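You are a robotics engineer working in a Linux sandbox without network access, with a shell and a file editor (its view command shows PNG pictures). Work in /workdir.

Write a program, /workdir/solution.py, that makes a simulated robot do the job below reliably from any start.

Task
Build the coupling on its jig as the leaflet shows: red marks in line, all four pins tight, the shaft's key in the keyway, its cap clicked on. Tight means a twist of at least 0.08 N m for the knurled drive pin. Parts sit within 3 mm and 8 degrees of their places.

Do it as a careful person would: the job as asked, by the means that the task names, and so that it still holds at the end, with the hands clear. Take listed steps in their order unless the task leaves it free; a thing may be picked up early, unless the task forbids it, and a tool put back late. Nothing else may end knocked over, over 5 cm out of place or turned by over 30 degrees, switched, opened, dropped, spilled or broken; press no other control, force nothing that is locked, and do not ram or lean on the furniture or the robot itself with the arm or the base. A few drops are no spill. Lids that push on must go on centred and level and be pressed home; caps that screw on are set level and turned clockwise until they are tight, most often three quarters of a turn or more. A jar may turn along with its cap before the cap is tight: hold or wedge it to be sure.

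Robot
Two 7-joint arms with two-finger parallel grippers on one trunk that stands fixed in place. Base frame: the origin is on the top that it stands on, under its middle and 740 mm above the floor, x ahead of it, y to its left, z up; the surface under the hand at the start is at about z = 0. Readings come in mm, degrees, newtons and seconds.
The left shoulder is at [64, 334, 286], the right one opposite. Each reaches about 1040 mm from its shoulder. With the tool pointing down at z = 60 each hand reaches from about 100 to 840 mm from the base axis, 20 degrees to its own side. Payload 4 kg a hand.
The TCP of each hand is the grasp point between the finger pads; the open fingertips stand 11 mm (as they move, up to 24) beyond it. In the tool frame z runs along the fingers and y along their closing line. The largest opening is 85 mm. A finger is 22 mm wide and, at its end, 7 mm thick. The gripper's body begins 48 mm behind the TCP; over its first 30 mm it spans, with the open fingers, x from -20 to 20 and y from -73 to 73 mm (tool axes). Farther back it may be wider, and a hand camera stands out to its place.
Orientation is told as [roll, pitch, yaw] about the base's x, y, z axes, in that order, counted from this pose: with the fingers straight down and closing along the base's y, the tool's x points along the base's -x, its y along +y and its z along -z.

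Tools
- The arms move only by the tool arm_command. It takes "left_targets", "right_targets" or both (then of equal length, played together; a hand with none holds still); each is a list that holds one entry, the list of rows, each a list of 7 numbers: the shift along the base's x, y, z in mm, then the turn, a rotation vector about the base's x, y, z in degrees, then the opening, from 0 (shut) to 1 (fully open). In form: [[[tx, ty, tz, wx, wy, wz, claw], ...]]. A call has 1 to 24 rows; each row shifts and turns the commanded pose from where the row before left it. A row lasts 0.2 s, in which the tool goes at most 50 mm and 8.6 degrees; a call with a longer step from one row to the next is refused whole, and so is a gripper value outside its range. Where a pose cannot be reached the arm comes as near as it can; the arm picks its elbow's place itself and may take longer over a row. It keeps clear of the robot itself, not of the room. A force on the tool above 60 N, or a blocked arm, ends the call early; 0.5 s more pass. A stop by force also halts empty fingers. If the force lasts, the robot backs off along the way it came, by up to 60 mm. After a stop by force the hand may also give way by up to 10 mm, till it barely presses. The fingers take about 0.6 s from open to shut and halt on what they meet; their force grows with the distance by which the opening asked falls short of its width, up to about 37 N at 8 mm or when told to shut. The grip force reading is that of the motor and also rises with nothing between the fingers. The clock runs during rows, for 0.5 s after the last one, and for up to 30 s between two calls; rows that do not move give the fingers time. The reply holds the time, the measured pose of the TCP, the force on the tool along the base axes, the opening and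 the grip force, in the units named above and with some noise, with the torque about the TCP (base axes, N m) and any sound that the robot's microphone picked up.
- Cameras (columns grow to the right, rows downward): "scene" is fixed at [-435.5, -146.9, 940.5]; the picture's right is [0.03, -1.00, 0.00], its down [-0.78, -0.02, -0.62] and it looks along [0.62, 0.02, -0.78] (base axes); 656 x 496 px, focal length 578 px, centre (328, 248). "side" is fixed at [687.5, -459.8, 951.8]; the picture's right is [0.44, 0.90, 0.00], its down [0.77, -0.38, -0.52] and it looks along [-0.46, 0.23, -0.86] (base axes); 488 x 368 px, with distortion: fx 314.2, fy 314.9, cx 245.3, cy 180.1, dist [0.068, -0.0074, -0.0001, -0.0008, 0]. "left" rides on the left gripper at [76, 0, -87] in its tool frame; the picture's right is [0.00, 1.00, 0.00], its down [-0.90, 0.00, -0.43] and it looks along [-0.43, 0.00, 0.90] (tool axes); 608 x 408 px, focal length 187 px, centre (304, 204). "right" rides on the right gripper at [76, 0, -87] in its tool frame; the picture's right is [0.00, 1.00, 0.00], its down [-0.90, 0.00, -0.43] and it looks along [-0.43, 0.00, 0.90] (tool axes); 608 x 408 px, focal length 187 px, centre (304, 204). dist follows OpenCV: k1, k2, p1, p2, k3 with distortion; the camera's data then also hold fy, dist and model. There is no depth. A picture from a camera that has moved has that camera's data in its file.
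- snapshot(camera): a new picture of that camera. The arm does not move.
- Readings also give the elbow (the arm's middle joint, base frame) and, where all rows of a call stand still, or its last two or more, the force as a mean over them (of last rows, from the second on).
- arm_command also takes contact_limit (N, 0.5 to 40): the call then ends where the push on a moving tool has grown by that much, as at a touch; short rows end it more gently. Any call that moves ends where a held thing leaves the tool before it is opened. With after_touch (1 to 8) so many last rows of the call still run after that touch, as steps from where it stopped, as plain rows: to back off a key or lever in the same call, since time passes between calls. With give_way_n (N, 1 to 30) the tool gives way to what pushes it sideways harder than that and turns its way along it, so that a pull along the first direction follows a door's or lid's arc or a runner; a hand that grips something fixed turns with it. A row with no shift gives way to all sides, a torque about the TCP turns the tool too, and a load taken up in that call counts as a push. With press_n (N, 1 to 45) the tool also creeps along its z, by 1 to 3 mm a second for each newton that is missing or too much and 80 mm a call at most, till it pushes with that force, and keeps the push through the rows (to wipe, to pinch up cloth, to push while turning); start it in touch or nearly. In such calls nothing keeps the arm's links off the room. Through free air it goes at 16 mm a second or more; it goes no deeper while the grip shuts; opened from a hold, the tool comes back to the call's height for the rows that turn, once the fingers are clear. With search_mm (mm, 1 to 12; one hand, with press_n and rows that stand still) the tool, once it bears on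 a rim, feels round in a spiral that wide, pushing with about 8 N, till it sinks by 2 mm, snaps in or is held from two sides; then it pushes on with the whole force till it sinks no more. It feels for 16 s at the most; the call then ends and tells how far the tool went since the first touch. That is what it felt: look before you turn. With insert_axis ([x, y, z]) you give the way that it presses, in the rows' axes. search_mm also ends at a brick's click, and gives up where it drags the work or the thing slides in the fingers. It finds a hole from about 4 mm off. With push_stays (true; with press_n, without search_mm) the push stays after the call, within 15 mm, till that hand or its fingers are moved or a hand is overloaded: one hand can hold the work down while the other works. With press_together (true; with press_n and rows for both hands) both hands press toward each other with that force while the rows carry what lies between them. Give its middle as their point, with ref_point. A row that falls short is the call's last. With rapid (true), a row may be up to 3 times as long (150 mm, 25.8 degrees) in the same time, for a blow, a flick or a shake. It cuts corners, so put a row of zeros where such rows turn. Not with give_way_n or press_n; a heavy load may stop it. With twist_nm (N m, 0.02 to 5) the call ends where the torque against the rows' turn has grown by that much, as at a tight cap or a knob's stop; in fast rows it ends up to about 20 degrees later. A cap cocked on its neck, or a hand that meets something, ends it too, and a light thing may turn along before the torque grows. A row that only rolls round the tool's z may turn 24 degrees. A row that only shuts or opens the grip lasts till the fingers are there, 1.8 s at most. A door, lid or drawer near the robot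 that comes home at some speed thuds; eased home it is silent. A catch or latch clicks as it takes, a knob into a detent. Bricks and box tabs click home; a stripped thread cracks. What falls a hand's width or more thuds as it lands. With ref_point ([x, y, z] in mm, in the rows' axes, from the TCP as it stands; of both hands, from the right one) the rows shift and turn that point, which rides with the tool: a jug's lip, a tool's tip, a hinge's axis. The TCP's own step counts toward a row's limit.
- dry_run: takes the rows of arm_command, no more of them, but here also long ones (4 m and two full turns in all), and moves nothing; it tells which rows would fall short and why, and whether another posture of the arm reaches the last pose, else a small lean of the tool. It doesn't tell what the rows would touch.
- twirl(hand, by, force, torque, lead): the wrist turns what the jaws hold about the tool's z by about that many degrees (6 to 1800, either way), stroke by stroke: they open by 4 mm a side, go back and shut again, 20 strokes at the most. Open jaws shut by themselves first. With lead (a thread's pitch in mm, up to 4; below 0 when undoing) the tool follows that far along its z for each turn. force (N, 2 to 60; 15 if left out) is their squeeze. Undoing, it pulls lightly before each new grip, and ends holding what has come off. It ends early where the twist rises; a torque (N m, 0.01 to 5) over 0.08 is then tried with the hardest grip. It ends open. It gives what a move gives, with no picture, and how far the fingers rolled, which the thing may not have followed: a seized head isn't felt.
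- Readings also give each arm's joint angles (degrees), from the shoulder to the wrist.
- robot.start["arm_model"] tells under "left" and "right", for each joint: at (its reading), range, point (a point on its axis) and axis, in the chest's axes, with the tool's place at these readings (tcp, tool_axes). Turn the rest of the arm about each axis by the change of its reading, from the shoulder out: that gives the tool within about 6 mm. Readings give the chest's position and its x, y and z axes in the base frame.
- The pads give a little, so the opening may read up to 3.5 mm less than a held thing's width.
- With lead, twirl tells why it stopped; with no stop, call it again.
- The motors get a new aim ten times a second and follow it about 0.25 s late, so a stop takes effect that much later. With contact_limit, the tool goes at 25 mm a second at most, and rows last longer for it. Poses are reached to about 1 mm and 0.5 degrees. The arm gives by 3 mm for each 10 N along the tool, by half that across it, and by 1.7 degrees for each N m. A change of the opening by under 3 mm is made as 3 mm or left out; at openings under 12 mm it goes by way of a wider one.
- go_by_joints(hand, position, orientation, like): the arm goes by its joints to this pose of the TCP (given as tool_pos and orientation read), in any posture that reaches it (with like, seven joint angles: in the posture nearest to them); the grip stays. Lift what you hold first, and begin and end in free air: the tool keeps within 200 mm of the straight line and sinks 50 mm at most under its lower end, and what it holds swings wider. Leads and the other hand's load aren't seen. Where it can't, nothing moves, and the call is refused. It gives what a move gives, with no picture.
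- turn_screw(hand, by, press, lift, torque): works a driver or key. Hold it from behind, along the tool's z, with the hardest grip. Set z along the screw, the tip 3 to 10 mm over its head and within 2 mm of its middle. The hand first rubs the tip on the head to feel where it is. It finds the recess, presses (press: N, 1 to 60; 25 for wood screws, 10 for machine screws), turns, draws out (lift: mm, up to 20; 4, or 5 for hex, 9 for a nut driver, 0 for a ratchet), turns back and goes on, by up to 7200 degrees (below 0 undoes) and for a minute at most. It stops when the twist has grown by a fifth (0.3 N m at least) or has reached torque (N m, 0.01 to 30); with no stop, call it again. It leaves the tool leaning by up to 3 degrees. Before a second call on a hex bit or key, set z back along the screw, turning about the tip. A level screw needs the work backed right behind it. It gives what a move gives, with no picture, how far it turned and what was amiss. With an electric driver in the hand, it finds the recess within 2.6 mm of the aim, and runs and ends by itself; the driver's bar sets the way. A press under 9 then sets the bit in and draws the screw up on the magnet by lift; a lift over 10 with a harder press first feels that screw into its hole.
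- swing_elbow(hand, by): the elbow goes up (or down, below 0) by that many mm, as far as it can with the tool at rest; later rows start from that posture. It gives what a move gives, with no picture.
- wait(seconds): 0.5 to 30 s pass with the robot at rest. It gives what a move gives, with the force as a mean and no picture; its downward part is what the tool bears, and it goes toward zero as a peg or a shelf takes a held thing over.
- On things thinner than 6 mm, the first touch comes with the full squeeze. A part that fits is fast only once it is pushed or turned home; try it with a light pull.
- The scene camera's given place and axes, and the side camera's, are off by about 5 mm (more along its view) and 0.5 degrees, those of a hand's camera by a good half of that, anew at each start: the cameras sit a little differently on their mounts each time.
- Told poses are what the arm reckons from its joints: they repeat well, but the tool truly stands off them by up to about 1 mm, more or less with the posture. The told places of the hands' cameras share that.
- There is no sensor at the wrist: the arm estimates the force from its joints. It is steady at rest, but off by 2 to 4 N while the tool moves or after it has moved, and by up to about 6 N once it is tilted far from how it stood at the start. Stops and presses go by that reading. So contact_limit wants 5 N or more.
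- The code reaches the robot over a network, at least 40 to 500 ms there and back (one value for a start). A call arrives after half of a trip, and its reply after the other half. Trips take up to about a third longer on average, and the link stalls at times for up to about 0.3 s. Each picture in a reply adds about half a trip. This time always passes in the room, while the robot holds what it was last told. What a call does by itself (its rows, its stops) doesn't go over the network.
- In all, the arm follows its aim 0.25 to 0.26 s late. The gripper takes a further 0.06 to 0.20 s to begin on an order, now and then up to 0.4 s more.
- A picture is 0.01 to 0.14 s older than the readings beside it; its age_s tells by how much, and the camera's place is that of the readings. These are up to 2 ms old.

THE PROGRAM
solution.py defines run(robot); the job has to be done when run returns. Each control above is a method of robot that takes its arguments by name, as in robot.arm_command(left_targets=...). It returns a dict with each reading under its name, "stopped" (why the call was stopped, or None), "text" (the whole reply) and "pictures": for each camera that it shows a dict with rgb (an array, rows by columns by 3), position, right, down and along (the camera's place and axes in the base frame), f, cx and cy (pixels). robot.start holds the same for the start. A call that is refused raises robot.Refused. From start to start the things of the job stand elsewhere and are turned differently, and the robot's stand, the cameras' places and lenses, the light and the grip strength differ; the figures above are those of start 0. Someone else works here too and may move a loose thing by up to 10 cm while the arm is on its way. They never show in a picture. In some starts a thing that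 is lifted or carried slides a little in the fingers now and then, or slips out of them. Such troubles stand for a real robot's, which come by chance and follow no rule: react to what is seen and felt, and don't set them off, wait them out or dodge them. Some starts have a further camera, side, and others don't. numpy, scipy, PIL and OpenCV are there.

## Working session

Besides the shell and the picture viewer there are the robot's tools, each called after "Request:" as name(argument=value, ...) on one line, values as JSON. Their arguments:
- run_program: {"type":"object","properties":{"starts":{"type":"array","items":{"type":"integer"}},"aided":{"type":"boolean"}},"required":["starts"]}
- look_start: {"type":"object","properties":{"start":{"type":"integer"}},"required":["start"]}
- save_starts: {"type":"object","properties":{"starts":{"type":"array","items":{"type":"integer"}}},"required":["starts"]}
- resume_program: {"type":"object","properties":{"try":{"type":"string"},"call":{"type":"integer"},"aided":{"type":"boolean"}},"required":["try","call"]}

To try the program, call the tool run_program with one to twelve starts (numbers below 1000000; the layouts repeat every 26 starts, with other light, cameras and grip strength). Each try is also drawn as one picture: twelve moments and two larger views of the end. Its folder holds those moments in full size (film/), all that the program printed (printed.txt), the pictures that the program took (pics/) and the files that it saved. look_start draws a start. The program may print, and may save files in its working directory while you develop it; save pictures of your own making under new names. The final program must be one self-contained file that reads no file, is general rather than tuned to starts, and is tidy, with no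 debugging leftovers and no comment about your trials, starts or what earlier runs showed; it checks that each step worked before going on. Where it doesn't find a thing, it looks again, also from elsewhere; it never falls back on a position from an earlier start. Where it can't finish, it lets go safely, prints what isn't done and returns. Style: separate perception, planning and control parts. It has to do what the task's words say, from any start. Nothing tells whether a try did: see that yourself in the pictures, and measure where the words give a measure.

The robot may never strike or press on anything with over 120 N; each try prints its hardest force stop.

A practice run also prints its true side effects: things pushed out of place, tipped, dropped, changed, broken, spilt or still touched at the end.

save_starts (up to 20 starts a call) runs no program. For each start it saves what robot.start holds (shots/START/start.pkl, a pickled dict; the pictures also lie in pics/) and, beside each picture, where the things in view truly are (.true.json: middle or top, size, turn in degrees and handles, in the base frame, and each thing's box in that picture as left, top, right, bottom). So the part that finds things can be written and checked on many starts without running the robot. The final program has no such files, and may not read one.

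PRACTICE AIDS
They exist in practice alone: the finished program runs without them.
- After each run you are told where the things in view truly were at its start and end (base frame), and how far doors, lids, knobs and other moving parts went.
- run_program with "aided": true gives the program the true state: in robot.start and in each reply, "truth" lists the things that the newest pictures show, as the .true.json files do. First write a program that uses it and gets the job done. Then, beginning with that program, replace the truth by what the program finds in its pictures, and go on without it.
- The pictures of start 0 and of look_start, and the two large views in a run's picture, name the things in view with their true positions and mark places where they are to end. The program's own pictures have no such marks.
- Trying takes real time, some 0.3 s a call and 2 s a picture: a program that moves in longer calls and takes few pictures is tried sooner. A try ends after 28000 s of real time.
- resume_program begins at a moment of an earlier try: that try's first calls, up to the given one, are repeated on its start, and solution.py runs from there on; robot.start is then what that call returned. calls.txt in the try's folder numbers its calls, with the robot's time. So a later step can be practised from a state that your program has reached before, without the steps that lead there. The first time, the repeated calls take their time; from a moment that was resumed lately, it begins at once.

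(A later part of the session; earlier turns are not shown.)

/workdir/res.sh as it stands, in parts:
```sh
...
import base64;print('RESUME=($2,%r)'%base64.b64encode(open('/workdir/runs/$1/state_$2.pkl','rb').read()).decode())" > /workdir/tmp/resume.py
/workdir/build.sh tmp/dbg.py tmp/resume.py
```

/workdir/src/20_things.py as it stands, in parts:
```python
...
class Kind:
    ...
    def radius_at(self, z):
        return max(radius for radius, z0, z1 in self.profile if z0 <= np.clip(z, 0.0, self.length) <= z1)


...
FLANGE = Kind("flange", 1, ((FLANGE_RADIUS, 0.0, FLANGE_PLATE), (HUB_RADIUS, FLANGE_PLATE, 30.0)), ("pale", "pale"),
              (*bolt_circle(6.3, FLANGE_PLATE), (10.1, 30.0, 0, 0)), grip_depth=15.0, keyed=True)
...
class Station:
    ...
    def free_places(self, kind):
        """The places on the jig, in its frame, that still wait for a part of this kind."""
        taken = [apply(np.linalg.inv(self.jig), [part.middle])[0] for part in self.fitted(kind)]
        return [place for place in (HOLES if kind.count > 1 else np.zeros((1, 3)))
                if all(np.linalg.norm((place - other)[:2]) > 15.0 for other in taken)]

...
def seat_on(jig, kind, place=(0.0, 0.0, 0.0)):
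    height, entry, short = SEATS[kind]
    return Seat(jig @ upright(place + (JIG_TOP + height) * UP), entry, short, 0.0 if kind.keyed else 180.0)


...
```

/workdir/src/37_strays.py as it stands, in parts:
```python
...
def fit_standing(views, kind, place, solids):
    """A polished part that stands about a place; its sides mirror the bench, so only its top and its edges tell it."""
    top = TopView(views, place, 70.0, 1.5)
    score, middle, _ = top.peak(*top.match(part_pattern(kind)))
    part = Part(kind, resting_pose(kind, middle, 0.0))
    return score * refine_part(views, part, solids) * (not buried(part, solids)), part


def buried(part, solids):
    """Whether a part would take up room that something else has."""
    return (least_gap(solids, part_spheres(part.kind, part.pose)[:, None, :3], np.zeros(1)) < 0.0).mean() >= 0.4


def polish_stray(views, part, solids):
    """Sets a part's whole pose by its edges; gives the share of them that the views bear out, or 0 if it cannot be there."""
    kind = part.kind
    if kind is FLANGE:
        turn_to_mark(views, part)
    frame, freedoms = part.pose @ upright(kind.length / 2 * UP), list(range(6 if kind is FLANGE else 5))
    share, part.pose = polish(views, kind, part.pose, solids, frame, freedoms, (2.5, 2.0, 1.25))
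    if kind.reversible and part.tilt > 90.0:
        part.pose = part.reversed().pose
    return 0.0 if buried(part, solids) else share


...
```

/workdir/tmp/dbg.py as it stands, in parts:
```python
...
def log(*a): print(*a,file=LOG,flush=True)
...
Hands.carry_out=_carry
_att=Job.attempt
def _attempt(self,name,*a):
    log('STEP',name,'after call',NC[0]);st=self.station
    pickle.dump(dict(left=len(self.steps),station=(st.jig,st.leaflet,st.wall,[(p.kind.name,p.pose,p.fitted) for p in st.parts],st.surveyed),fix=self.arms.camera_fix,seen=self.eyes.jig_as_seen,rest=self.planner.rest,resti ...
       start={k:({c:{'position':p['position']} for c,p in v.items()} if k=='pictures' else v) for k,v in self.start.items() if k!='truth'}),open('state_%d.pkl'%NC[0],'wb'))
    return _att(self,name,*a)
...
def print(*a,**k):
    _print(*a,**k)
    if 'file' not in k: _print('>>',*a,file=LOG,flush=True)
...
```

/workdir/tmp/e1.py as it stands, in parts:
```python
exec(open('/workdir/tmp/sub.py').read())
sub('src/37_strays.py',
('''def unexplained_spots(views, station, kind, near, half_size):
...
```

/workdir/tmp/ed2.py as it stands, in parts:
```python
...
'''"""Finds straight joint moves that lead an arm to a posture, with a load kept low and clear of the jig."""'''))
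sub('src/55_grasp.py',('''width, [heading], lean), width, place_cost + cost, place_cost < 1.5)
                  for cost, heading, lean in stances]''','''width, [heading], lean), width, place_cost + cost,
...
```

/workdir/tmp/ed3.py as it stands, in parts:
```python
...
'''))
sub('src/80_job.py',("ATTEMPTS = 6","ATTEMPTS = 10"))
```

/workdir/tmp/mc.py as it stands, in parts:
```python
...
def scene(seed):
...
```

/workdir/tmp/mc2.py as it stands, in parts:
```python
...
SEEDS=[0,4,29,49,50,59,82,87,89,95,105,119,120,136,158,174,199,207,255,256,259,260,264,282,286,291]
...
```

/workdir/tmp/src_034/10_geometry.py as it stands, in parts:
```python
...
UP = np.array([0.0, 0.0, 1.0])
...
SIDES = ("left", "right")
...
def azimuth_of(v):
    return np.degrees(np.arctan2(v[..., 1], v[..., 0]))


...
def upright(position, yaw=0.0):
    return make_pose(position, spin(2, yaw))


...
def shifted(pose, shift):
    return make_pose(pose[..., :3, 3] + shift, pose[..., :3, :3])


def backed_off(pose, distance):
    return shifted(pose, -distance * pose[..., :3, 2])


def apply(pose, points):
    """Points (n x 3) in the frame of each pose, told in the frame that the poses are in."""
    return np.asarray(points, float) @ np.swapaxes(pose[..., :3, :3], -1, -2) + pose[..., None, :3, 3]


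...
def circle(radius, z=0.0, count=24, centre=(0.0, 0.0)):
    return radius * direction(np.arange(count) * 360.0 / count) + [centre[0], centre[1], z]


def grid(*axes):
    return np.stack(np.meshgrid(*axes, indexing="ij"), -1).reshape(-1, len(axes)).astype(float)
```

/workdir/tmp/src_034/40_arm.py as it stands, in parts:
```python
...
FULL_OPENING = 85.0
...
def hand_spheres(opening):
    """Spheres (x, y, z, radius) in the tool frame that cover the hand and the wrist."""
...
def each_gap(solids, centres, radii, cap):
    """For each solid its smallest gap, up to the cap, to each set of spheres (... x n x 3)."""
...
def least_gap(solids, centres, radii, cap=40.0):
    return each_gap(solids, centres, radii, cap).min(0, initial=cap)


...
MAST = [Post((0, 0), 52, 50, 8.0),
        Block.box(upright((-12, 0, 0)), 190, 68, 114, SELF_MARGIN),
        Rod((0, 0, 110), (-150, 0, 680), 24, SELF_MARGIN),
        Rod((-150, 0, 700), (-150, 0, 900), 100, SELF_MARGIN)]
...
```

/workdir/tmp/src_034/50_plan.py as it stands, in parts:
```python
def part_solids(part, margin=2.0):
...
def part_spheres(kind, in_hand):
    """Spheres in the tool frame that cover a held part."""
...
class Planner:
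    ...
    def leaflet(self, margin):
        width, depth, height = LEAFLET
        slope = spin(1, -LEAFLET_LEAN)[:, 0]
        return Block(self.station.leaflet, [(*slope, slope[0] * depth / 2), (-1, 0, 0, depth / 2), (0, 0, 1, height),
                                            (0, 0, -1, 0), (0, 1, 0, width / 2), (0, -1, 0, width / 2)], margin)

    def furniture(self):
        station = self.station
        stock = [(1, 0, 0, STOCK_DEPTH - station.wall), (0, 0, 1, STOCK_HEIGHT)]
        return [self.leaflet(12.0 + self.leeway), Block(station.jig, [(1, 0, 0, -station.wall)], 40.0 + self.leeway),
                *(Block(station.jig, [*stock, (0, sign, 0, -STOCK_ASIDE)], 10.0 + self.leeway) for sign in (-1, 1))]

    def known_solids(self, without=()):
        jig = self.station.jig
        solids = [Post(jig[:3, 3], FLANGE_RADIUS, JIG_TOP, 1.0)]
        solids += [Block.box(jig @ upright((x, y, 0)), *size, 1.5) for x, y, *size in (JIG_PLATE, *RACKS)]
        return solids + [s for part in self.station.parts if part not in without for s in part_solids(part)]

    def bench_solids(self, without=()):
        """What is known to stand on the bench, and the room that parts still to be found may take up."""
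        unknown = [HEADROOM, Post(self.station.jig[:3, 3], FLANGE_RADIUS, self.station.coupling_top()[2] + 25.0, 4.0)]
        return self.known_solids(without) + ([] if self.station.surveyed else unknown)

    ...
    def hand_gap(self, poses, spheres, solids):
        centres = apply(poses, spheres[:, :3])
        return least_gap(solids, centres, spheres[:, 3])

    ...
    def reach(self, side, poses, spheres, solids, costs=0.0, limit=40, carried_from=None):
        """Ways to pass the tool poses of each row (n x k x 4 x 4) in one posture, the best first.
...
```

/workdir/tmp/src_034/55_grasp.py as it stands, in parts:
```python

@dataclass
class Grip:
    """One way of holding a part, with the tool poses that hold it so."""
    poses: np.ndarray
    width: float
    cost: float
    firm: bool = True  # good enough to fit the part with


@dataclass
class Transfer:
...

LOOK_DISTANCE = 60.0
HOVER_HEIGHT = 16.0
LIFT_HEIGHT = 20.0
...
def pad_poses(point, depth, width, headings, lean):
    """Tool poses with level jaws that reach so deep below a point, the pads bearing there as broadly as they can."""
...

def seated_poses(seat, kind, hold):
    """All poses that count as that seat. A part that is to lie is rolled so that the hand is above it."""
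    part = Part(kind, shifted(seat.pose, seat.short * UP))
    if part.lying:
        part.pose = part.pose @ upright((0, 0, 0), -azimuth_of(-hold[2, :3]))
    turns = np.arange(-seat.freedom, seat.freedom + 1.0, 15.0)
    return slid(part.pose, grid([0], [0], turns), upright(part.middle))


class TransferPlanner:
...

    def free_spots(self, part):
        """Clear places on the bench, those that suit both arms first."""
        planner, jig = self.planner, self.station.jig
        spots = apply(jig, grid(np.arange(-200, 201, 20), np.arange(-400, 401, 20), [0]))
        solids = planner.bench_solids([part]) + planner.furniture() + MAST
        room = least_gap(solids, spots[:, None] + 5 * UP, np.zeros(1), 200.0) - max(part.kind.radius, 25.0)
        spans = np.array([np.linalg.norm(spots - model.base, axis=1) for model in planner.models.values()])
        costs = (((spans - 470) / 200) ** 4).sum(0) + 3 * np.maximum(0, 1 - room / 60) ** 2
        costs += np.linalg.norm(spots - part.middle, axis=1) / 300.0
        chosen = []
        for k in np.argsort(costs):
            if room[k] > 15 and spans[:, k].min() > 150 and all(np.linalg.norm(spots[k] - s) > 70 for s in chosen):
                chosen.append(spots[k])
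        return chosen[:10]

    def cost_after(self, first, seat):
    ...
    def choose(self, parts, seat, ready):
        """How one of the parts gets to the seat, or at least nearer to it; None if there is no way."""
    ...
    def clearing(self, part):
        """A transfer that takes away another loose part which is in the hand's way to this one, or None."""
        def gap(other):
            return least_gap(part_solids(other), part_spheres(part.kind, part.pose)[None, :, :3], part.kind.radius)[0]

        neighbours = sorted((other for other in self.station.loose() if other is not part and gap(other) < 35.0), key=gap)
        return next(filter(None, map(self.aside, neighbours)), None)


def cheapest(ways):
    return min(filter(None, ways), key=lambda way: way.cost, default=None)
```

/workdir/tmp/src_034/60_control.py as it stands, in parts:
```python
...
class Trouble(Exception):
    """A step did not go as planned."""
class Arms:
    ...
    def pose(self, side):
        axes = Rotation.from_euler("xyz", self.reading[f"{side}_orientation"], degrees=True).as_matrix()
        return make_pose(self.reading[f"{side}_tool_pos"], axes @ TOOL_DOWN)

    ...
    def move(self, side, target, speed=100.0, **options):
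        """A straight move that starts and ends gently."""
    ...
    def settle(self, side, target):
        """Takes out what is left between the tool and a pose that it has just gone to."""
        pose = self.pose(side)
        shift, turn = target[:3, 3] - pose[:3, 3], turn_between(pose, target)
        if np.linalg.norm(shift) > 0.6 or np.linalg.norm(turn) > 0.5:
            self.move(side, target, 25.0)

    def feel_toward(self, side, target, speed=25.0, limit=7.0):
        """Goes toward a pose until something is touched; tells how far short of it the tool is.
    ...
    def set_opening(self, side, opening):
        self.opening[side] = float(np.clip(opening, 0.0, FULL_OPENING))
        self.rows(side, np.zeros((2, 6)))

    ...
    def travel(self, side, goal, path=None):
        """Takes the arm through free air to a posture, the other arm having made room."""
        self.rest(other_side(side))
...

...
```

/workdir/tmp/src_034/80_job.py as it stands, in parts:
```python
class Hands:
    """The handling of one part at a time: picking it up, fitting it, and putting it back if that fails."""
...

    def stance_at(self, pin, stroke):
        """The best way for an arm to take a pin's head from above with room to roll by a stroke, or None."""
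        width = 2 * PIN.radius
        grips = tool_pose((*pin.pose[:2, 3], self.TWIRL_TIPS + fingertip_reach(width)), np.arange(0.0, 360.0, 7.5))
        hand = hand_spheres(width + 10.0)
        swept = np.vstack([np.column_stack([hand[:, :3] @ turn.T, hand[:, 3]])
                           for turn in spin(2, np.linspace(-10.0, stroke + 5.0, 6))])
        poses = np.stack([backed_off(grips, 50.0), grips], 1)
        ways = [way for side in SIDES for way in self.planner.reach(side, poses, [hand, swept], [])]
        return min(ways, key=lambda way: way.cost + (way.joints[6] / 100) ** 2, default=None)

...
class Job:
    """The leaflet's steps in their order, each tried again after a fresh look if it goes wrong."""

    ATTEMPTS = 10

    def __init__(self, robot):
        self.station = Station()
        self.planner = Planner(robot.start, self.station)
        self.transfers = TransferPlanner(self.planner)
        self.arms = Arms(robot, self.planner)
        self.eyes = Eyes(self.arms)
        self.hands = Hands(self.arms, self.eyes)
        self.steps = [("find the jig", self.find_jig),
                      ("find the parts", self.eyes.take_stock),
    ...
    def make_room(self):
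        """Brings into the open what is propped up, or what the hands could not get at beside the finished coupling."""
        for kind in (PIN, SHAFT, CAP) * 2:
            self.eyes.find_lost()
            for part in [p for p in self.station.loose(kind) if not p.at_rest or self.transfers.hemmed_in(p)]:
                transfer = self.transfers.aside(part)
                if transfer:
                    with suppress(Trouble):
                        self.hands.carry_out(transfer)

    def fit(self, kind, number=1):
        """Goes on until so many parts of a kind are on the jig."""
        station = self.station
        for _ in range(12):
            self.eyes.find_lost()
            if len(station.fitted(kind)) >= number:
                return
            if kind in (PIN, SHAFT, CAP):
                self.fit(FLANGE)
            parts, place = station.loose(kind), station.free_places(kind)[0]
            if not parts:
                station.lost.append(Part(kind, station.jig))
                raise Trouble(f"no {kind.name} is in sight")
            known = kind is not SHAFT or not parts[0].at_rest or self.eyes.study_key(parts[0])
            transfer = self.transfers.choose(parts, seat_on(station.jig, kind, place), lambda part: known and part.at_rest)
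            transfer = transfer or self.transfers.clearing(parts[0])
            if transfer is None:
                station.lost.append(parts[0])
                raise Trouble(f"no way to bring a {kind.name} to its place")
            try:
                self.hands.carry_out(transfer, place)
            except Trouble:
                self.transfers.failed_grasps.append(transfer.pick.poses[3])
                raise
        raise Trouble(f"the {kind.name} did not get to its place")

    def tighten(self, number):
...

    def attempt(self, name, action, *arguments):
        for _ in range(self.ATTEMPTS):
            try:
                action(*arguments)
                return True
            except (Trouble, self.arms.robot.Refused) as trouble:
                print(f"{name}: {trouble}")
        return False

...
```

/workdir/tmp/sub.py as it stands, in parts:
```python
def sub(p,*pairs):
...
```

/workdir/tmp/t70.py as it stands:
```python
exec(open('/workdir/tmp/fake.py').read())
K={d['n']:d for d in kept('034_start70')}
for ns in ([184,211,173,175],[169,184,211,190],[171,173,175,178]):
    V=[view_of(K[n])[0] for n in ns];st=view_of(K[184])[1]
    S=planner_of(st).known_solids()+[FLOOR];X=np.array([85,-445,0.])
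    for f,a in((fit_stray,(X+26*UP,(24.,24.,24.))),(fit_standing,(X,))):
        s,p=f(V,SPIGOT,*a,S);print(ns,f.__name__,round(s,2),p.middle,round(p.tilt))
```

```bash
cd /workdir && cat src/40_arm.py
```

```text
# ======================================================================================
# Planning: the robot's shape and kinematics, obstacles, paths and grasps
# ======================================================================================

FINGER_HALF_WIDTH = 11.0
FULL_OPENING = 85.0


def fingertip_reach(opening):
    """How far the fingertips stand beyond the TCP; the fingers ride on parallel links."""
    return np.sqrt(56.8 ** 2 - (opening / 2 - 5.5) ** 2) - 32.2


def hand_spheres(opening):
    """Spheres (x, y, z, radius) in the tool frame that cover the hand and the wrist."""
    tip, jaw = fingertip_reach(opening), opening / 2
    spheres = [(0, 0, -112, 40), (0, 0, -150, 41), (0, 0, -190, 39), (0, 0, -230, 39), (0, 0, -270, 44),
               (84, 0, -103, 24), (55, 0, -118, 12), (-45, 0, -92, 20), (-45, 0, -117, 20)]
    for s in (-1, 1):
        spheres += [(x, s * (jaw + y), tip - 1, 1) for x in (-10, -3.5, 3.5, 10) for y in (1, 6)]
        spheres += [(x, s * (jaw + 3.5), tip - back, 3.8) for x in (-7.5, 0, 7.5) for back in (5, 12, 19)]
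        spheres += [(x, s * (jaw + 5.5), tip - back, 5.5) for x in (-5.5, 5.5) for back in (27, 35)]
        spheres += [(0, s * (jaw + 16), tip - 52, 15), (0, s * (jaw / 2 + 36), tip / 2 - 62, 17),
                    (0, s * 55, -75, 19), (0, s * 18, -70, 22), (62, s * 24, -152, 26)]
    return np.array(spheres, float)


class Block:
    """A convex obstacle, given by its faces as (outward normal, offset) in the frame of a pose."""

    def __init__(self, pose, faces, margin):
        faces = np.array(faces, float)
        self.normals = faces[:, :3] @ pose[:3, :3].T
        self.offsets = faces[:, 3] + self.normals @ pose[:3, 3] + margin

    @classmethod
    def box(cls, pose, length, width, height, margin):
        return cls(pose, [(1, 0, 0, length / 2), (-1, 0, 0, length / 2), (0, 1, 0, width / 2),
                          (0, -1, 0, width / 2), (0, 0, 1, height)], margin)

    def gap(self, points):
        return (points @ self.normals.T - self.offsets).max(-1)


class Post:
    """An upright cylinder."""

    def __init__(self, centre, radius, top, margin):
        self.centre, self.radius, self.top = np.array(centre[:2], float), radius + margin, top + margin

    def gap(self, points):
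        side = np.hypot(points[..., 0] - self.centre[0], points[..., 1] - self.centre[1]) - self.radius
        above = points[..., 2] - self.top
        return np.where((side > 0) & (above > 0), np.hypot(side, above), np.maximum(side, above))


def segment_gap(points, a, b):
    along = b - a
    t = ((points - a) * along).sum(-1) / np.maximum((along * along).sum(-1), 1e-9)
    return np.linalg.norm(points - a - np.clip(t, 0, 1)[..., None] * along, axis=-1)


class Rod:
    """A cylinder with round ends."""

    def __init__(self, a, b, radius, margin):
        self.a, self.b, self.radius = np.array(a, float), np.array(b, float), radius + margin

    def gap(self, points):
        return segment_gap(points, self.a, self.b) - self.radius


def each_gap(solids, centres, radii, cap):
    """For each solid its smallest gap, up to the cap, to each set of spheres (... x n x 3)."""
    gaps = np.full((len(solids), *centres.shape[:-2]), float(cap))
    middle = centres.mean(-2)
    extent = (np.linalg.norm(centres - middle[..., None, :], axis=-1) + radii).max(-1)
    for gap, solid in zip(gaps, solids):
        near = solid.gap(middle) - extent < cap
        if near.any():
            gap[near] = np.minimum(cap, (solid.gap(centres[near]) - radii).min(-1))
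    return gaps


def least_gap(solids, centres, radii, cap=40.0):
    return each_gap(solids, centres, radii, cap).min(0, initial=cap)


FLOOR = Block(np.eye(4), [(0, 0, 1, 0)], 0.5)
HEADROOM = Block(np.eye(4), [(0, 0, 1, SHAFT.length)], 4.0)  # no loose part stands higher
SELF_MARGIN = 15.0
MAST = [Post((0, 0), 52, 50, 8.0),
        Block.box(upright((-12, 0, 0)), 190, 68, 114, SELF_MARGIN),
        Rod((0, 0, 110), (-150, 0, 680), 24, SELF_MARGIN),
        Rod((-150, 0, 700), (-150, 0, 900), 100, SELF_MARGIN)]


class ArmModel:
    """Kinematics and rough shape of one arm; all methods take many postures at once."""

    JOINT_AXES = (2, 1, 2, 1, 2, 1, 2)
    # Links as (joints before it, both ends as (sideways, up) in the stretched arm, radius).
    LINKS = ((0, (0, 0), (0, 200), 47), (1, (-22, 286), (32, 286), 50), (2, (32, 300), (12, 470), 46),
             (3, (12, 470), (32, 690), 46), (3, (-22, 706), (32, 706), 50), (4, (-20, 720), (0, 880), 42),
             (5, (0, 880), (-15, 1010), 37), (5, (-20, 1021), (20, 1021), 40))

    def __init__(self, start, side):
        model = start["arm_model"][side]
        chest = make_pose(start["chest position"], np.array(start["chest axes"], float).T)
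        carry, self.points, self.signs = chest, [], []
        for axis, point, at, index in zip(model["axis"], model["point"], model["at"], self.JOINT_AXES):
            self.points.append(apply(carry, [point])[0])
            self.signs.append(np.sign((carry[:3, :3] @ axis)[index]))
            back = Rotation.from_rotvec(-at * unit(axis), degrees=True).as_matrix()
            carry = carry @ make_pose(point - back @ point, back)
        self.points, self.signs = np.array(self.points), np.array(self.signs)
        self.tool = carry @ make_pose(model["tcp"], np.array(model["tool_axes"], float).T)
        self.tool[:3, :3] = np.round(self.tool[:3, :3])
        self.low, self.high = np.array(model["range"], float).T
        self.base = np.array([*self.points[0, :2], 0.0])
        self.shoulder = self.base + UP * self.points[1, 2]
        self.upper, self.fore, self.hand = np.diff([*self.points[[1, 3, 5], 2], self.tool[2, 3]])
        outward = np.sign(self.points[2, 1] - self.points[0, 1])
        self.link_ends = np.array([[self.base + (0, outward * y, z) for y, z in ends] for _, *ends, _ in self.LINKS])
        self.link_radii = np.array([link[3] for link in self.LINKS], float)

    def frames(self, joints):
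        """How each link, from the base out, is moved from its place in the stretched arm."""
        frames = [np.broadcast_to(np.eye(4), joints.shape[:-1] + (4, 4))]
        for k, index in enumerate(self.JOINT_AXES):
            turn = spin(index, self.signs[k] * joints[..., k])
            frames.append(frames[-1] @ make_pose(self.points[k] - turn @ self.points[k], turn))
        return frames

    def forward(self, joints):
        return self.frames(joints)[-1] @ self.tool

    def links(self, frames):
        return np.stack([apply(frames[link[0]], ends) for link, ends in zip(self.LINKS, self.link_ends)], -3)

    def joint_room(self, joints):
        return np.minimum(joints - self.low, self.high - joints).min(-1)

    def inverse(self, poses, swivel, shoulder_flip, wrist_flip):
        """Joint angles for tool poses with the elbow swung by swivel, and whether they reach them."""
        aim = poses[..., :3, 3] - self.hand * poses[..., :3, 2]
        for _ in range(4):
            joints = self._inverse_without_offsets(aim, poses[..., :3, :3], swivel, shoulder_flip, wrist_flip)
            miss = poses[..., :3, 3] - self.forward(joints)[..., :3, 3]
            aim = aim + miss
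        return joints, np.linalg.norm(miss, axis=-1) < 1.5

    def _inverse_without_offsets(self, wrist, axes, swivel, shoulder_flip, wrist_flip):
        span = np.linalg.norm(wrist - self.shoulder, axis=-1, keepdims=True)
        out = (wrist - self.shoulder) / span
        span = np.clip(span, self.upper - self.fore + 1, self.upper + self.fore - 1)
        along = (self.upper ** 2 - self.fore ** 2 + span ** 2) / (2 * span)
        high = unit(UP - out * out[..., 2:])
        swivel = np.radians(swivel)[..., None]
        upper = along * out + np.sqrt(self.upper ** 2 - along ** 2) * (
            np.cos(swivel) * high + np.sin(swivel) * np.cross(out, high))
        fore = unit(span * out - upper)
        a1 = azimuth_of(upper) + 180.0 * shoulder_flip
        a2 = np.degrees(np.arccos(np.clip(upper[..., 2] / self.upper, -1, 1))) * (1 - 2 * shoulder_flip)
        frame = spin(2, a1) @ spin(1, a2)
        local = np.einsum("...ji,...j->...i", frame, fore)
        a3, a4 = azimuth_of(local), np.degrees(np.arccos(np.clip(local[..., 2], -1, 1)))
        rest = np.swapaxes(frame @ spin(2, a3) @ spin(1, a4), -1, -2) @ axes @ self.tool[:3, :3].T
        a5 = azimuth_of(rest[..., 2]) + 180.0 * wrist_flip
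        a6 = np.degrees(np.arccos(np.clip(rest[..., 2, 2], -1, 1))) * (1 - 2 * wrist_flip)
        a7 = np.degrees(np.arctan2(rest[..., 2, 1], -rest[..., 2, 0])) + 180.0 * wrist_flip
        return wrap(np.stack([a1, a2, a3, a4, a5, a6, a7], -1) * self.signs)

    def follow(self, joints, poses):
        """The postures that the arm passes as its tool goes to the poses with least joint motion."""
        for _ in range(5):
            frames = self.frames(joints)
            tool = frames[-1] @ self.tool
            axes = np.stack([s * f[..., :3, i] for f, i, s in zip(frames, self.JOINT_AXES, self.signs)], -2)
            pivots = np.stack([apply(f, [p])[..., 0, :] for f, p in zip(frames, self.points)], -2)
            jacobian = np.concatenate([np.cross(axes, tool[..., None, :3, 3] - pivots) / 300.0, axes], -1)
            turn = 0.5 * np.cross(tool[..., :3, :3], poses[..., :3, :3], axis=-2).sum(-1)
            miss = np.concatenate([(poses[..., :3, 3] - tool[..., :3, 3]) / 300.0, turn], -1)
            normal = np.swapaxes(jacobian, -1, -2) @ jacobian + 1e-4 * np.eye(6)
            joints = joints + np.degrees(jacobian @ np.linalg.solve(normal, miss[..., None]))[..., 0]
        return joints, np.linalg.norm(miss, axis=-1) < 0.003
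```

```bash
cd /workdir && cat > tmp/e2.py <<'EOF'
exec(open('/workdir/tmp/sub.py').read())
sub('src/37_strays.py',
('''def buried(part, solids):
    """Whether a part would take up room that something else has."""
    return (least_gap(solids, part_spheres(part.kind, part.pose)[:, None, :3], np.zeros(1)) < 0.0).mean() >= 0.4
''','''def misplaced(part, solids):
    """Whether a part would take up room that something else has, or hang in the air."""
    spheres = part_spheres(part.kind, part.pose)
    gaps = least_gap(solids, spheres[:, None, :3], np.zeros(1))
    return (gaps < 0.0).mean() >= 0.4 or (gaps - spheres[:, 3]).min() > 6.0
'''),
('(not buried(part, solids))','(not misplaced(part, solids))'),
('0.0 if buried(part, solids)','0.0 if misplaced(part, solids)'))
EOF
python tmp/e2.py; grep -n buried src/*; python tmp/t70.py; cat tmp/mc2.py; ls tmp/mc*; grep -h NONE tmp/mc*.txt 2>/dev/null| head -40
```

```text
[184, 211, 173, 175] fit_stray 0.0 [  84.78 -447.91   40.07] 8
[184, 211, 173, 175] fit_standing 0.44 [  83.92 -446.42   17.  ] 0
[169, 184, 211, 190] fit_stray 0.09 [  81.28 -470.74   13.39] 56
[169, 184, 211, 190] fit_standing 0.03 [  38.12 -401.07   17.  ] 0
[171, 173, 175, 178] fit_stray 0.0 [  83.97 -446.61   35.71] 10
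[171, 173, 175, 178] fit_standing 0.48 [  83.78 -445.53   17.  ] 0
__name__='x';exec(open('/workdir/tmp/mc.py').read())
SEEDS=[0,4,29,49,50,59,82,87,89,95,105,119,120,136,158,174,199,207,255,256,259,260,264,282,286,291]
def plan_view(st,pl,part,half=200,sc=.6):
    c=part.middle;G=grid(np.arange(half,-half,-1/sc),np.arange(half,-half,-1/sc));n=int(np.sqrt(len(G)));im=np.full((n,n,3),255,np.uint8)
    for z,col in ((5,(190,190,190)),(20,(150,150,150)),(55,(110,110,160)),(105,(60,60,220))):
        P=np.c_[G+c[:2],np.full(len(G),z)];S=pl.known_solids([part])+[pl.leaflet(0.)]+[Post(m.base,47,330,0) for m in pl.models.values()]+[Post((0,0),52,50,0)]
        g=np.min([s.gap(P) for s in S]+([MAST[1].gap(P)+15] if z>100 else []),0).reshape(n,n);im[g<0]=col
    g=np.min([s.gap(np.c_[G+c[:2],np.full(len(G),part.kind.radius)]) for s in part_solids(part,0)],0).reshape(n,n);im[g<0]=(255,0,0);return im
if sys.argv[1:]==['why']:
  ims=[]
  for seed in SEEDS:
    n,k,st,pl,tp,part,stop=scene(seed);hand=0;arm=0
    for p in (part,part.reversed())[:1+part.kind.reversible]:
      part.pose=p.pose
      for g in grips_for(part):
        for play in (4.5,12):
            hand+=pl.hand_gap(g.poses,hand_spheres(min(85,g.width+play)),pl.bench_solids([part])+pl.furniture()+MAST+[FLOOR])[0]>=0
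            arm+=sum(bool(tp.picks(side,part,g,min(85,g.width+play))) for side in SIDES)
    print(seed,part.kind.name,hand,arm,end=' | ',flush=True);im=plan_view(st,pl,part,150,.6);cv2.putText(im,f'{seed} {part.kind.name} {hand} {arm}',(2,12),0,.45,(0,120,0));im[:,-1]=im[-1]=0;ims.append(im)
  while len(ims)%7: ims.append(ims[0]*0)
  cv2.imwrite('tmp/o.png',np.vstack([np.hstack(ims[i:i+7]) for i in range(0,len(ims),7)])[...,::-1])
tmp/mc.py
tmp/mc2.py
tmp/mc3.py
tmp/mc_a.txt
tmp/mc_b.txt
0 layout 22 pin contact [ 77. 160.] jig [73. 20.] NONE 5s
4 layout 18 cap contact [ 502. -113.] jig [-225.   15.] NONE 7s
29 layout 24 bush contact [173. 179.] jig [77.  1.] NONE 68s
49 layout 1 spigot free [89.  2.] jig [109.  77.] NONE 41s
50 layout 20 shaft contact [105. 297.] jig [ 146. -215.] NONE 28s
59 layout 20 pin free [117.  62.] jig [133.  20.] NONE 12s
82 layout 17 cap free [92. 44.] jig [108.  87.] NONE 10s
87 layout 15 pin contact [ 128. -136.] jig [ 71. -33.] CNONE 21s
89 layout 22 pin contact [122. -73.] jig [ 28. 254.] NONE 10s
95 layout 11 pin contact [116. 187.] jig [83. 42.] NONE 8s
105 layout 6 pin contact [156. 251.] jig [93. 29.] NONE 7s
119 layout 10 cap contact [  97. -154.] jig [  91. -142.] NONE 7s
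120 layout 8 shaft contact [ 175. -243.] jig [75. 23.] NONE 12s
136 layout 25 bush free [439. -95.] jig [-193.  -44.] NONE 15s
158 layout 10 cap free [  1. -78.] jig [ 105. -263.] NONE 5s
174 layout 8 shaft free [ 141. -247.] jig [108.  27.] NONE 43s
199 layout 10 pin contact [ 246. -292.] jig [82. 61.] NONE 29s
207 layout 2 bush free [42. 62.] jig [159.  67.] NONE 29s
255 layout 4 shaft contact [ 151. -256.] jig [99. 37.] NONE 13s
256 layout 11 pin free [49. 69.] jig [151. 161.] NONE 10s
259 layout 5 pin contact [ 624. -344.] jig [-150.  264.] NONE 8s
260 layout 24 cap free [112. 259.] jig [138. -80.] NONE 9s
264 layout 2 spigot contact [115. 264.] jig [  85. -134.] NONE 18s
282 layout 20 pin free [164.  43.] jig [85. 38.] NONE 9s
286 layout 7 spigot free [ 56. -42.] jig [ 194. -179.] NONE 18s
291 layout 1 bush contact [66. -3.] jig [132.  83.] NONE 14s
```

```bash
cd /workdir && time python tmp/mc2.py why
```

```text
0 pin 0 0 | 4 cap 0 0 | 29 bush 0 0 | 49 spigot 0 0 | 50 shaft 200 0 | 59 pin 2 4 | 82 cap 0 0 | 87 pin 2 0 | 89 pin 0 0 | 95 pin 2 0 | 105 pin 36 0 | 119 cap 2 0 | 120 shaft 15 0 | 136 bush 0 0 | 158 cap 0 0 | 174 shaft 46 0 | 199 pin 34 0 | 207 bush 0 0 | 255 shaft 52 0 | 256 pin 0 0 | 259 pin 2 0 | 260 cap 122 0 | 264 spigot 143 0 | 282 pin 6 0 | 286 spigot 0 0 | 291 bush 0 0 | 
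real	2m8.297s
user	2m14.444s
sys	0m0.465s
```

View /workdir/tmp/o.png

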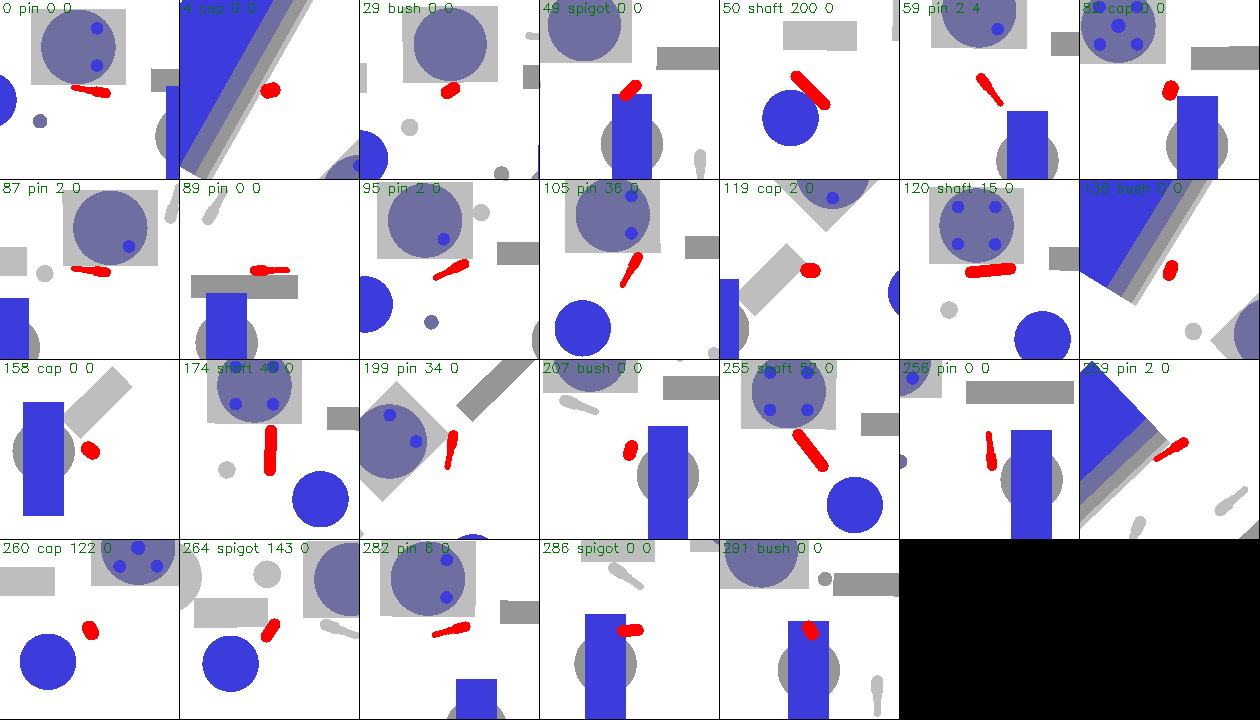

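```bash
cd /workdir && cat > tmp/e3.py <<'EOF'
exec(open('/workdir/tmp/sub.py').read())
sub('src/55_grasp.py',
('''def seated_poses(seat, kind, hold):''','''def loose_grips(part):
    """Tool poses that straddle a part any way at all, which will do to slide it along; with their costs."""
    kind, poses, costs = part.kind, [], []
    headings = np.arange(0.0, 360.0, 15.0)
    skews = np.abs(np.sin(np.radians(2.0 * (headings - azimuth_of(part.pose[:3, 2]))))) * part.lying
    for along in np.linspace(6.0, kind.length - 6.0, max(3, int(kind.length / 15))):
        point, radius = part.point(along), kind.radius_at(along)
        for below, lean in grid([0.7, 0.2, -0.45], [0, 20, -20, 35, -35, 50, -50, 62, 72]):
            poses.append(pad_poses(point + (4.0 - below * radius) * UP, 4.0, 2 * radius, headings, lean))
            costs.append(skews + abs(lean) / 40 + 2.0 * (0.7 - below))
    return np.vstack(poses), np.concatenate(costs)


def seated_poses(seat, kind, hold):'''),
('''    def free_spots(self, part):
        """Clear places on the bench, those that suit both arms first."""
        planner, jig = self.planner, self.station.jig
        spots = apply(jig, grid(np.arange(-200, 201, 20), np.arange(-400, 401, 20), [0]))
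        solids = planner.bench_solids([part]) + planner.furniture() + MAST
        room = least_gap(solids, spots[:, None] + 5 * UP, np.zeros(1), 200.0) - max(part.kind.radius, 25.0)
        spans = np.array([np.linalg.norm(spots - model.base, axis=1) for model in planner.models.values()])
        costs = (((spans - 470) / 200) ** 4).sum(0) + 3 * np.maximum(0, 1 - room / 60) ** 2
        costs += np.linalg.norm(spots - part.middle, axis=1) / 300.0
        chosen = []
        for k in np.argsort(costs):
            if room[k] > 15 and spans[:, k].min() > 150 and all(np.linalg.norm(spots[k] - s) > 70 for s in chosen):
                chosen.append(spots[k])
        return chosen[:10]
''','''    def rate_spots(self, part, spots):
        """For places on the bench, how ill they suit the two arms, and whether the part has room there."""
        planner = self.planner
        solids = planner.bench_solids([part]) + planner.furniture() + MAST
        room = least_gap(solids, spots[:, None] + 5 * UP, np.zeros(1), 200.0) - max(part.kind.radius, 25.0)
        spans = np.array([np.linalg.norm(spots - model.base, axis=1) for model in planner.models.values()])
        costs = (((spans - 470) / 200) ** 4).sum(0) + 3 * np.maximum(0, 1 - room / 60) ** 2
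        return costs, (room > 15) & (spans.min(0) > 150)

    def free_spots(self, part):
        """Clear places on the bench, the best first."""
        spots = apply(self.station.jig, grid(np.arange(-200, 201, 20), np.arange(-400, 401, 20), [0]))
        costs, clear = self.rate_spots(part, spots)
        chosen = []
        for k in np.argsort(costs + np.linalg.norm(spots - part.middle, axis=1) / 300.0):
            if clear[k] and all(np.linalg.norm(spots[k] - spot) > 70 for spot in chosen):
                chosen.append(spots[k])
        return chosen[:10]
'''),
('''        return next(filter(None, map(self.aside, neighbours)), None)
''','''        return next(filter(None, map(self.aside, neighbours)), None)

    def slides(self, part):
        """The level shifts that a part is free to make, and how ill the places suit that they lead to."""
        shifts = np.vstack([circle(distance, 0.0, 16) for distance in (25.0, 50.0, 80.0)])
        spheres = part_spheres(part.kind, part.pose)
        swept = spheres[:, :3] + np.linspace(0.0, 1.0, 9)[:, None, None, None] * shifts[:, None]
        gaps = each_gap(self.planner.known_solids([part]) + [self.planner.leaflet(0.0)], swept, spheres[:, 3], 0.0)
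        shifts = shifts[(gaps >= gaps[:, :1] - 1.5).all((0, 1))]
        return shifts, self.rate_spots(part, (part.middle + shifts) * (1, 1, 0))[0]

    def dragging(self, part):
        """For a part that no proper grip reaches: how a hand can slide it toward the open, or None."""
        planner, solids = self.planner, self.planner.bench_solids([part])
        (grips, grip_costs), (shifts, spot_costs) = loose_grips(part), self.slides(part)
        drags = []
        for opening in 2 * part.kind.radius + np.array([7.0, 18.0, 34.0]):
            hand = hand_spheres(opening)
            entries = np.stack([backed_off(grips, distance) for distance in (45.0, 15.0, 0.0)], 1)
            for side in SIDES if opening < FULL_OPENING else ():
                ways = planner.reach(side, entries, [hand] * 3, solids + part_solids(part, 1.0), grip_costs)[:20]
                rows, moves = np.int32(grid([way.index for way in ways], range(len(shifts)))).T
                ends = shifted(grips[rows], shifts[moves])
                exits = np.stack([shifted(grips[rows], shifts[moves] / 2), ends, backed_off(ends, 45.0)], 1)
                ways = planner.reach(side, np.concatenate([entries[rows], exits], 1), [hand] * 6, solids,
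                                     grip_costs[rows] + spot_costs[moves])
                drags += [Drag(part, way, opening, way.cost) for way in ways[:1]]
        return cheapest(drags)
'''),
('''LOOK_DISTANCE = 60.0
''','''@dataclass
class Drag:
    part: Part
    way: Reach  # two poses on the way in, the grasp, half way along, the release, a pose on the way out
    opening: float
    cost: float


LOOK_DISTANCE = 60.0
'''))
EOF
python tmp/e3.py; cat > tmp/mc4.py <<'EOF'
exec(open('/workdir/tmp/mc2.py').read())
def chain2(st,tp,part):
    kind=part.kind;seat=seat_on(st.jig,kind,st.free_places(kind)[0]);out=''
    for _ in range(8):
        x=tp.choose([part],seat,lambda p:p.at_rest) or tp.clearing(part)
        if not x:
            t=time.time();d=tp.dragging(part)
            if not d: return out+'NONE'
            P=d.way.poses;s=P[4,:3,3]-P[2,:3,3];h=azimuth_of(P[2,:3,1]);turn=(h-azimuth_of(part.pose[:3,2])+45)%90-45
            c=P[2,:3,3]+P[2,:3,2]*20;part.pose=shifted(upright(c,turn)@upright(-c)@part.pose,s)
            out+='D(%s %d %d turn %d z%.0f c%.0f %.0fs)'%(d.way.side[0],np.linalg.norm(s),np.degrees(np.arccos(-P[2,2,2])),turn,apply(P[2],hand_spheres(d.opening)[:,:3])[:,2].min()-1,d.cost,time.time()-t);continue
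        out+=x.side[0] if x.part is part else 'C';x.part.pose=x.end
        if not x.seat.on_bench: return out
    return out+'LOOP'
for seed in SEEDS[int(sys.argv[1])::2]:
    t=time.time();n,k,st,pl,tp,part,stop=scene(seed);print(seed,part.kind.name,chain2(st,tp,part),'%.0fs'%(time.time()-t),flush=True)
EOF
export OMP_NUM_THREADS=1 OPENBLAS_NUM_THREADS=1; (timeout 570 python tmp/mc4.py 0 > tmp/m4a.txt 2>&1 &); timeout 570 python tmp/mc4.py 1 > tmp/m4b.txt 2>&1; sleep 5; cat tmp/m4a.txt tmp/m4b.txt
```

```text
0 pin D(r 80 0 turn 40 z16 c9 3s)rl 17s
29 bush D(r 80 0 turn -33 z8 c5 4s)rrr 28s
50 shaft D(l 50 62 turn 29 z17 c19 4s)rrr 24s
82 cap NONE 9s
89 pin D(r 80 50 turn 0 z15 c7 3s)r 13s
105 pin D(r 80 0 turn 28 z10 c10 5s)l 15s
120 shaft D(l 80 19 turn -20 z19 c13 3s)lll 22s
158 cap D(l 80 19 turn 23 z15 c6 3s)lrl 19s
199 pin D(l 80 0 turn 40 z9 c9 5s)r 15s
255 shaft D(l 80 0 turn -37 z12 c10 3s)ll 14s
259 pin D(r 80 0 turn -31 z4 c14 4s)r 10s
264 spigot D(r 80 19 turn 3 z19 c14 5s)rlr 31s
286 spigot NONE 17s
4 cap D(r 79 35 turn -44 z23 c7 4s)rrl 26s
49 spigot NONE 19s
59 pin rr 6s
87 pin CD(l 80 0 turn -8 z16 c8 3s)ll 27s
95 pin D(r 80 0 turn 4 z16 c8 5s)rr 17s
119 cap D(l 80 0 turn -10 z9 c5 7s)lll 34s
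136 bush D(l 80 0 turn -10 z20 c5 4s)rl 28s
174 shaft D(l 25 0 turn 1 z12 c12 3s)lll 19s
207 bush NONE 17s
256 pin D(r 25 19 turn -20 z12 c9 2s)r 11s
260 cap D(r 80 35 turn -9 z20 c13 5s)rr 18s
282 pin D(r 25 0 turn 30 z16 c7 4s)rl 18s
291 bush NONE 16s
```

```bash
cd /workdir && cat > tmp/e4.py <<'EOF'
exec(open('/workdir/tmp/sub.py').read())
s=open('/workdir/src/55_grasp.py').read()
a=s.index('    def dragging(self, part):');b=s.index('def cheapest(ways):')
s=s[:a]+'''    def dragging(self, part):
        """For a part that no proper grip reaches: how a hand can slide it toward the open, or None."""
        planner, solids = self.planner, self.planner.bench_solids([part])
        (grips, grip_costs), (shifts, shift_costs) = loose_grips(part), self.slides(part)
        entries = np.stack([backed_off(grips, distance) for distance in (45.0, 15.0, 0.0)], 1)
        drags = []
        for play in (8.0, 18.0, 34.0) if part.kind is not FLANGE else ():
            opening = 2 * part.kind.radius + play
            hand = hand_spheres(opening)
            fitting = np.flatnonzero((planner.hand_gap(entries, hand, part_solids(part, 1.5)) >= 0.0).all(-1))
            for side in SIDES:
                ways = planner.reach(side, entries[fitting], [hand] * 3, solids, grip_costs[fitting])[:20]
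                rows, moves = np.int32(grid([fitting[way.index] for way in ways], range(len(shifts)))).T
                ends = shifted(grips[rows], shifts[moves])
                exits = np.stack([shifted(grips[rows], shifts[moves] / 2), ends, backed_off(ends, 45.0)], 1)
                ways = planner.reach(side, np.concatenate([entries[rows], exits], 1), [hand] * 6, solids,
                                     grip_costs[rows] + shift_costs[moves])
                drags += [Drag(part, way, opening, way.cost) for way in ways[:1]]
        return cheapest(drags)


'''+s[b:]
open('/workdir/src/55_grasp.py','w').write(s)
sub('src/55_grasp.py',
('''        """The level shifts that a part is free to make, and how ill the places suit that they lead to."""''','''        """The level shifts that a part is free to make, with their costs."""'''),
('''        return shifts, self.rate_spots(part, (part.middle + shifts) * (1, 1, 0))[0]
''','''        costs, _ = self.rate_spots(part, (part.middle + shifts) * (1, 1, 0))
        return shifts, costs + np.linalg.norm(shifts, axis=1) / 100.0
'''),
('costs.append(skews + abs(lean) / 40 + 2.0 * (0.7 - below))','costs.append(1.5 * skews + abs(lean) / 40 + 3.0 * (0.7 - below))'))
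sub('src/80_job.py',
('''    def stance_at(self, pin, stroke):''','''    def drag(self, drag):
        """Slides a part along the bench; where it then lies has to be looked for."""
        arms, side, poses = self.arms, drag.way.side, drag.way.poses
        arms.set_opening(side, drag.opening)
        arms.travel(side, drag.way.joints)
        self.station.lost.append(drag.part)
        arms.settle(side, poses[0])
        if arms.feel_toward(side, poses[2]) < 4.0:
            arms.set_opening(side, 0.0)
            arms.feel_toward(side, poses[4], 25.0, 12.0)
            arms.set_opening(side, drag.opening)
        arms.move(side, backed_off(arms.pose(side), 45.0))

    def stance_at(self, pin, stroke):'''),
('''            if transfer is None:
                station.lost.append(parts[0])
                raise Trouble(f"no way to bring a {kind.name} to its place")
            try:
                self.hands.carry_out(transfer, place)
            except Trouble:
                self.transfers.failed_grasps.append(transfer.pick.poses[3])
                raise
        raise Trouble(f"the {kind.name} did not get to its place")
''','''            if transfer:
                self.carry_out(transfer, place)
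            else:
                self.draw_out(parts[0])
        raise Trouble(f"the {kind.name} did not get to its place")

    def carry_out(self, transfer, place=None):
        try:
            self.hands.carry_out(transfer, place)
        except Trouble:
            self.transfers.failed_grasps.append(transfer.pick.poses[3])
            raise

    def draw_out(self, part):
        drag = self.transfers.dragging(part)
        if drag is None:
            self.station.lost.append(part)
            raise Trouble(f"no way to bring a {part.kind.name} to its place")
        self.hands.drag(drag)
'''),
('''                if transfer:
                    with suppress(Trouble):
                        self.hands.carry_out(transfer)
''','''                if transfer:
                    self.attempt("make room", self.carry_out, transfer, times=1)
'''),
('''    def attempt(self, name, action, *arguments):
        for _ in range(self.ATTEMPTS):''','''    def attempt(self, name, action, *arguments, times=10):
        for _ in range(times):'''),
('''    ATTEMPTS = 10

''',''))
sub('tmp/dbg.py',('''def _attempt(self,name,*a):
    log('STEP\'''','''def _attempt(self,name,*a,**k):
    if k: return _att(self,name,*a,**k)
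    log('STEP\''''),
('_att=Job.attempt','''_dr=Hands.drag
def _drag(self,d):
    log('DRAG',d.part.kind.name,d.part.middle,d.way.side,d.opening,round(d.cost,1),d.way.poses[2][:3,2],d.way.poses[2][:3,1],d.way.poses[4][:3,3]-d.way.poses[2][:3,3]);return _dr(self,d)
Hands.drag=_drag
_att=Job.attempt'''))
EOF
python tmp/e4.py; export OMP_NUM_THREADS=1 OPENBLAS_NUM_THREADS=1; (timeout 570 python tmp/mc4.py 0 > tmp/m4a.txt 2>&1 &); timeout 570 python tmp/mc4.py 1 > tmp/m4b.txt 2>&1; sleep 5; cat tmp/m4a.txt tmp/m4b.txt; cat tmp/inj.py
```

```text
0 pin D(r 50 0 turn -34 z16 c11 2s)rr 11s
29 bush D(r 80 0 turn -33 z8 c6 3s)rrr 20s
50 shaft D(l 50 62 turn 29 z17 c21 3s)rrr 18s
82 cap NONE 9s
89 pin D(r 80 50 turn 0 z15 c8 2s)r 10s
105 pin D(r 80 0 turn 28 z6 c11 4s)l 14s
120 shaft D(l 50 19 turn -20 z19 c15 2s)lll 17s
158 cap D(l 80 19 turn 23 z6 c7 3s)lrl 19s
199 pin D(l 25 0 turn 40 z9 c10 5s)lr 15s
255 shaft D(l 80 0 turn -37 z12 c12 2s)ll 17s
259 pin D(r 80 0 turn -31 z4 c15 4s)r 14s
264 spigot D(r 80 19 turn 3 z19 c16 5s)rlr 32s
286 spigot NONE 18s
4 cap D(r 79 35 turn -44 z23 c9 3s)rrl 21s
49 spigot NONE 18s
59 pin rr 5s
87 pin CD(l 50 0 turn -8 z16 c10 2s)ll 26s
95 pin D(r 80 0 turn 4 z16 c10 5s)rr 14s
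119 cap D(l 80 0 turn -10 z9 c6 7s)lll 33s
136 bush D(l 80 0 turn -10 z20 c7 3s)rl 27s
174 shaft D(l 25 0 turn 1 z12 c13 4s)lll 21s
207 bush NONE 18s
256 pin D(r 25 19 turn -20 z12 c11 2s)r 12s
260 cap D(r 80 35 turn -9 z20 c15 5s)rr 21s
282 pin D(r 25 0 turn 0 z16 c9 3s)ll 17s
291 bush NONE 17s
INJECT=dict(bush=.1,spigot=.5,spacer=.3,flange=.3,pin=.12,shaft=.6,cap=.6);MAXDROPS=4;DROPBIAS=1.3
```

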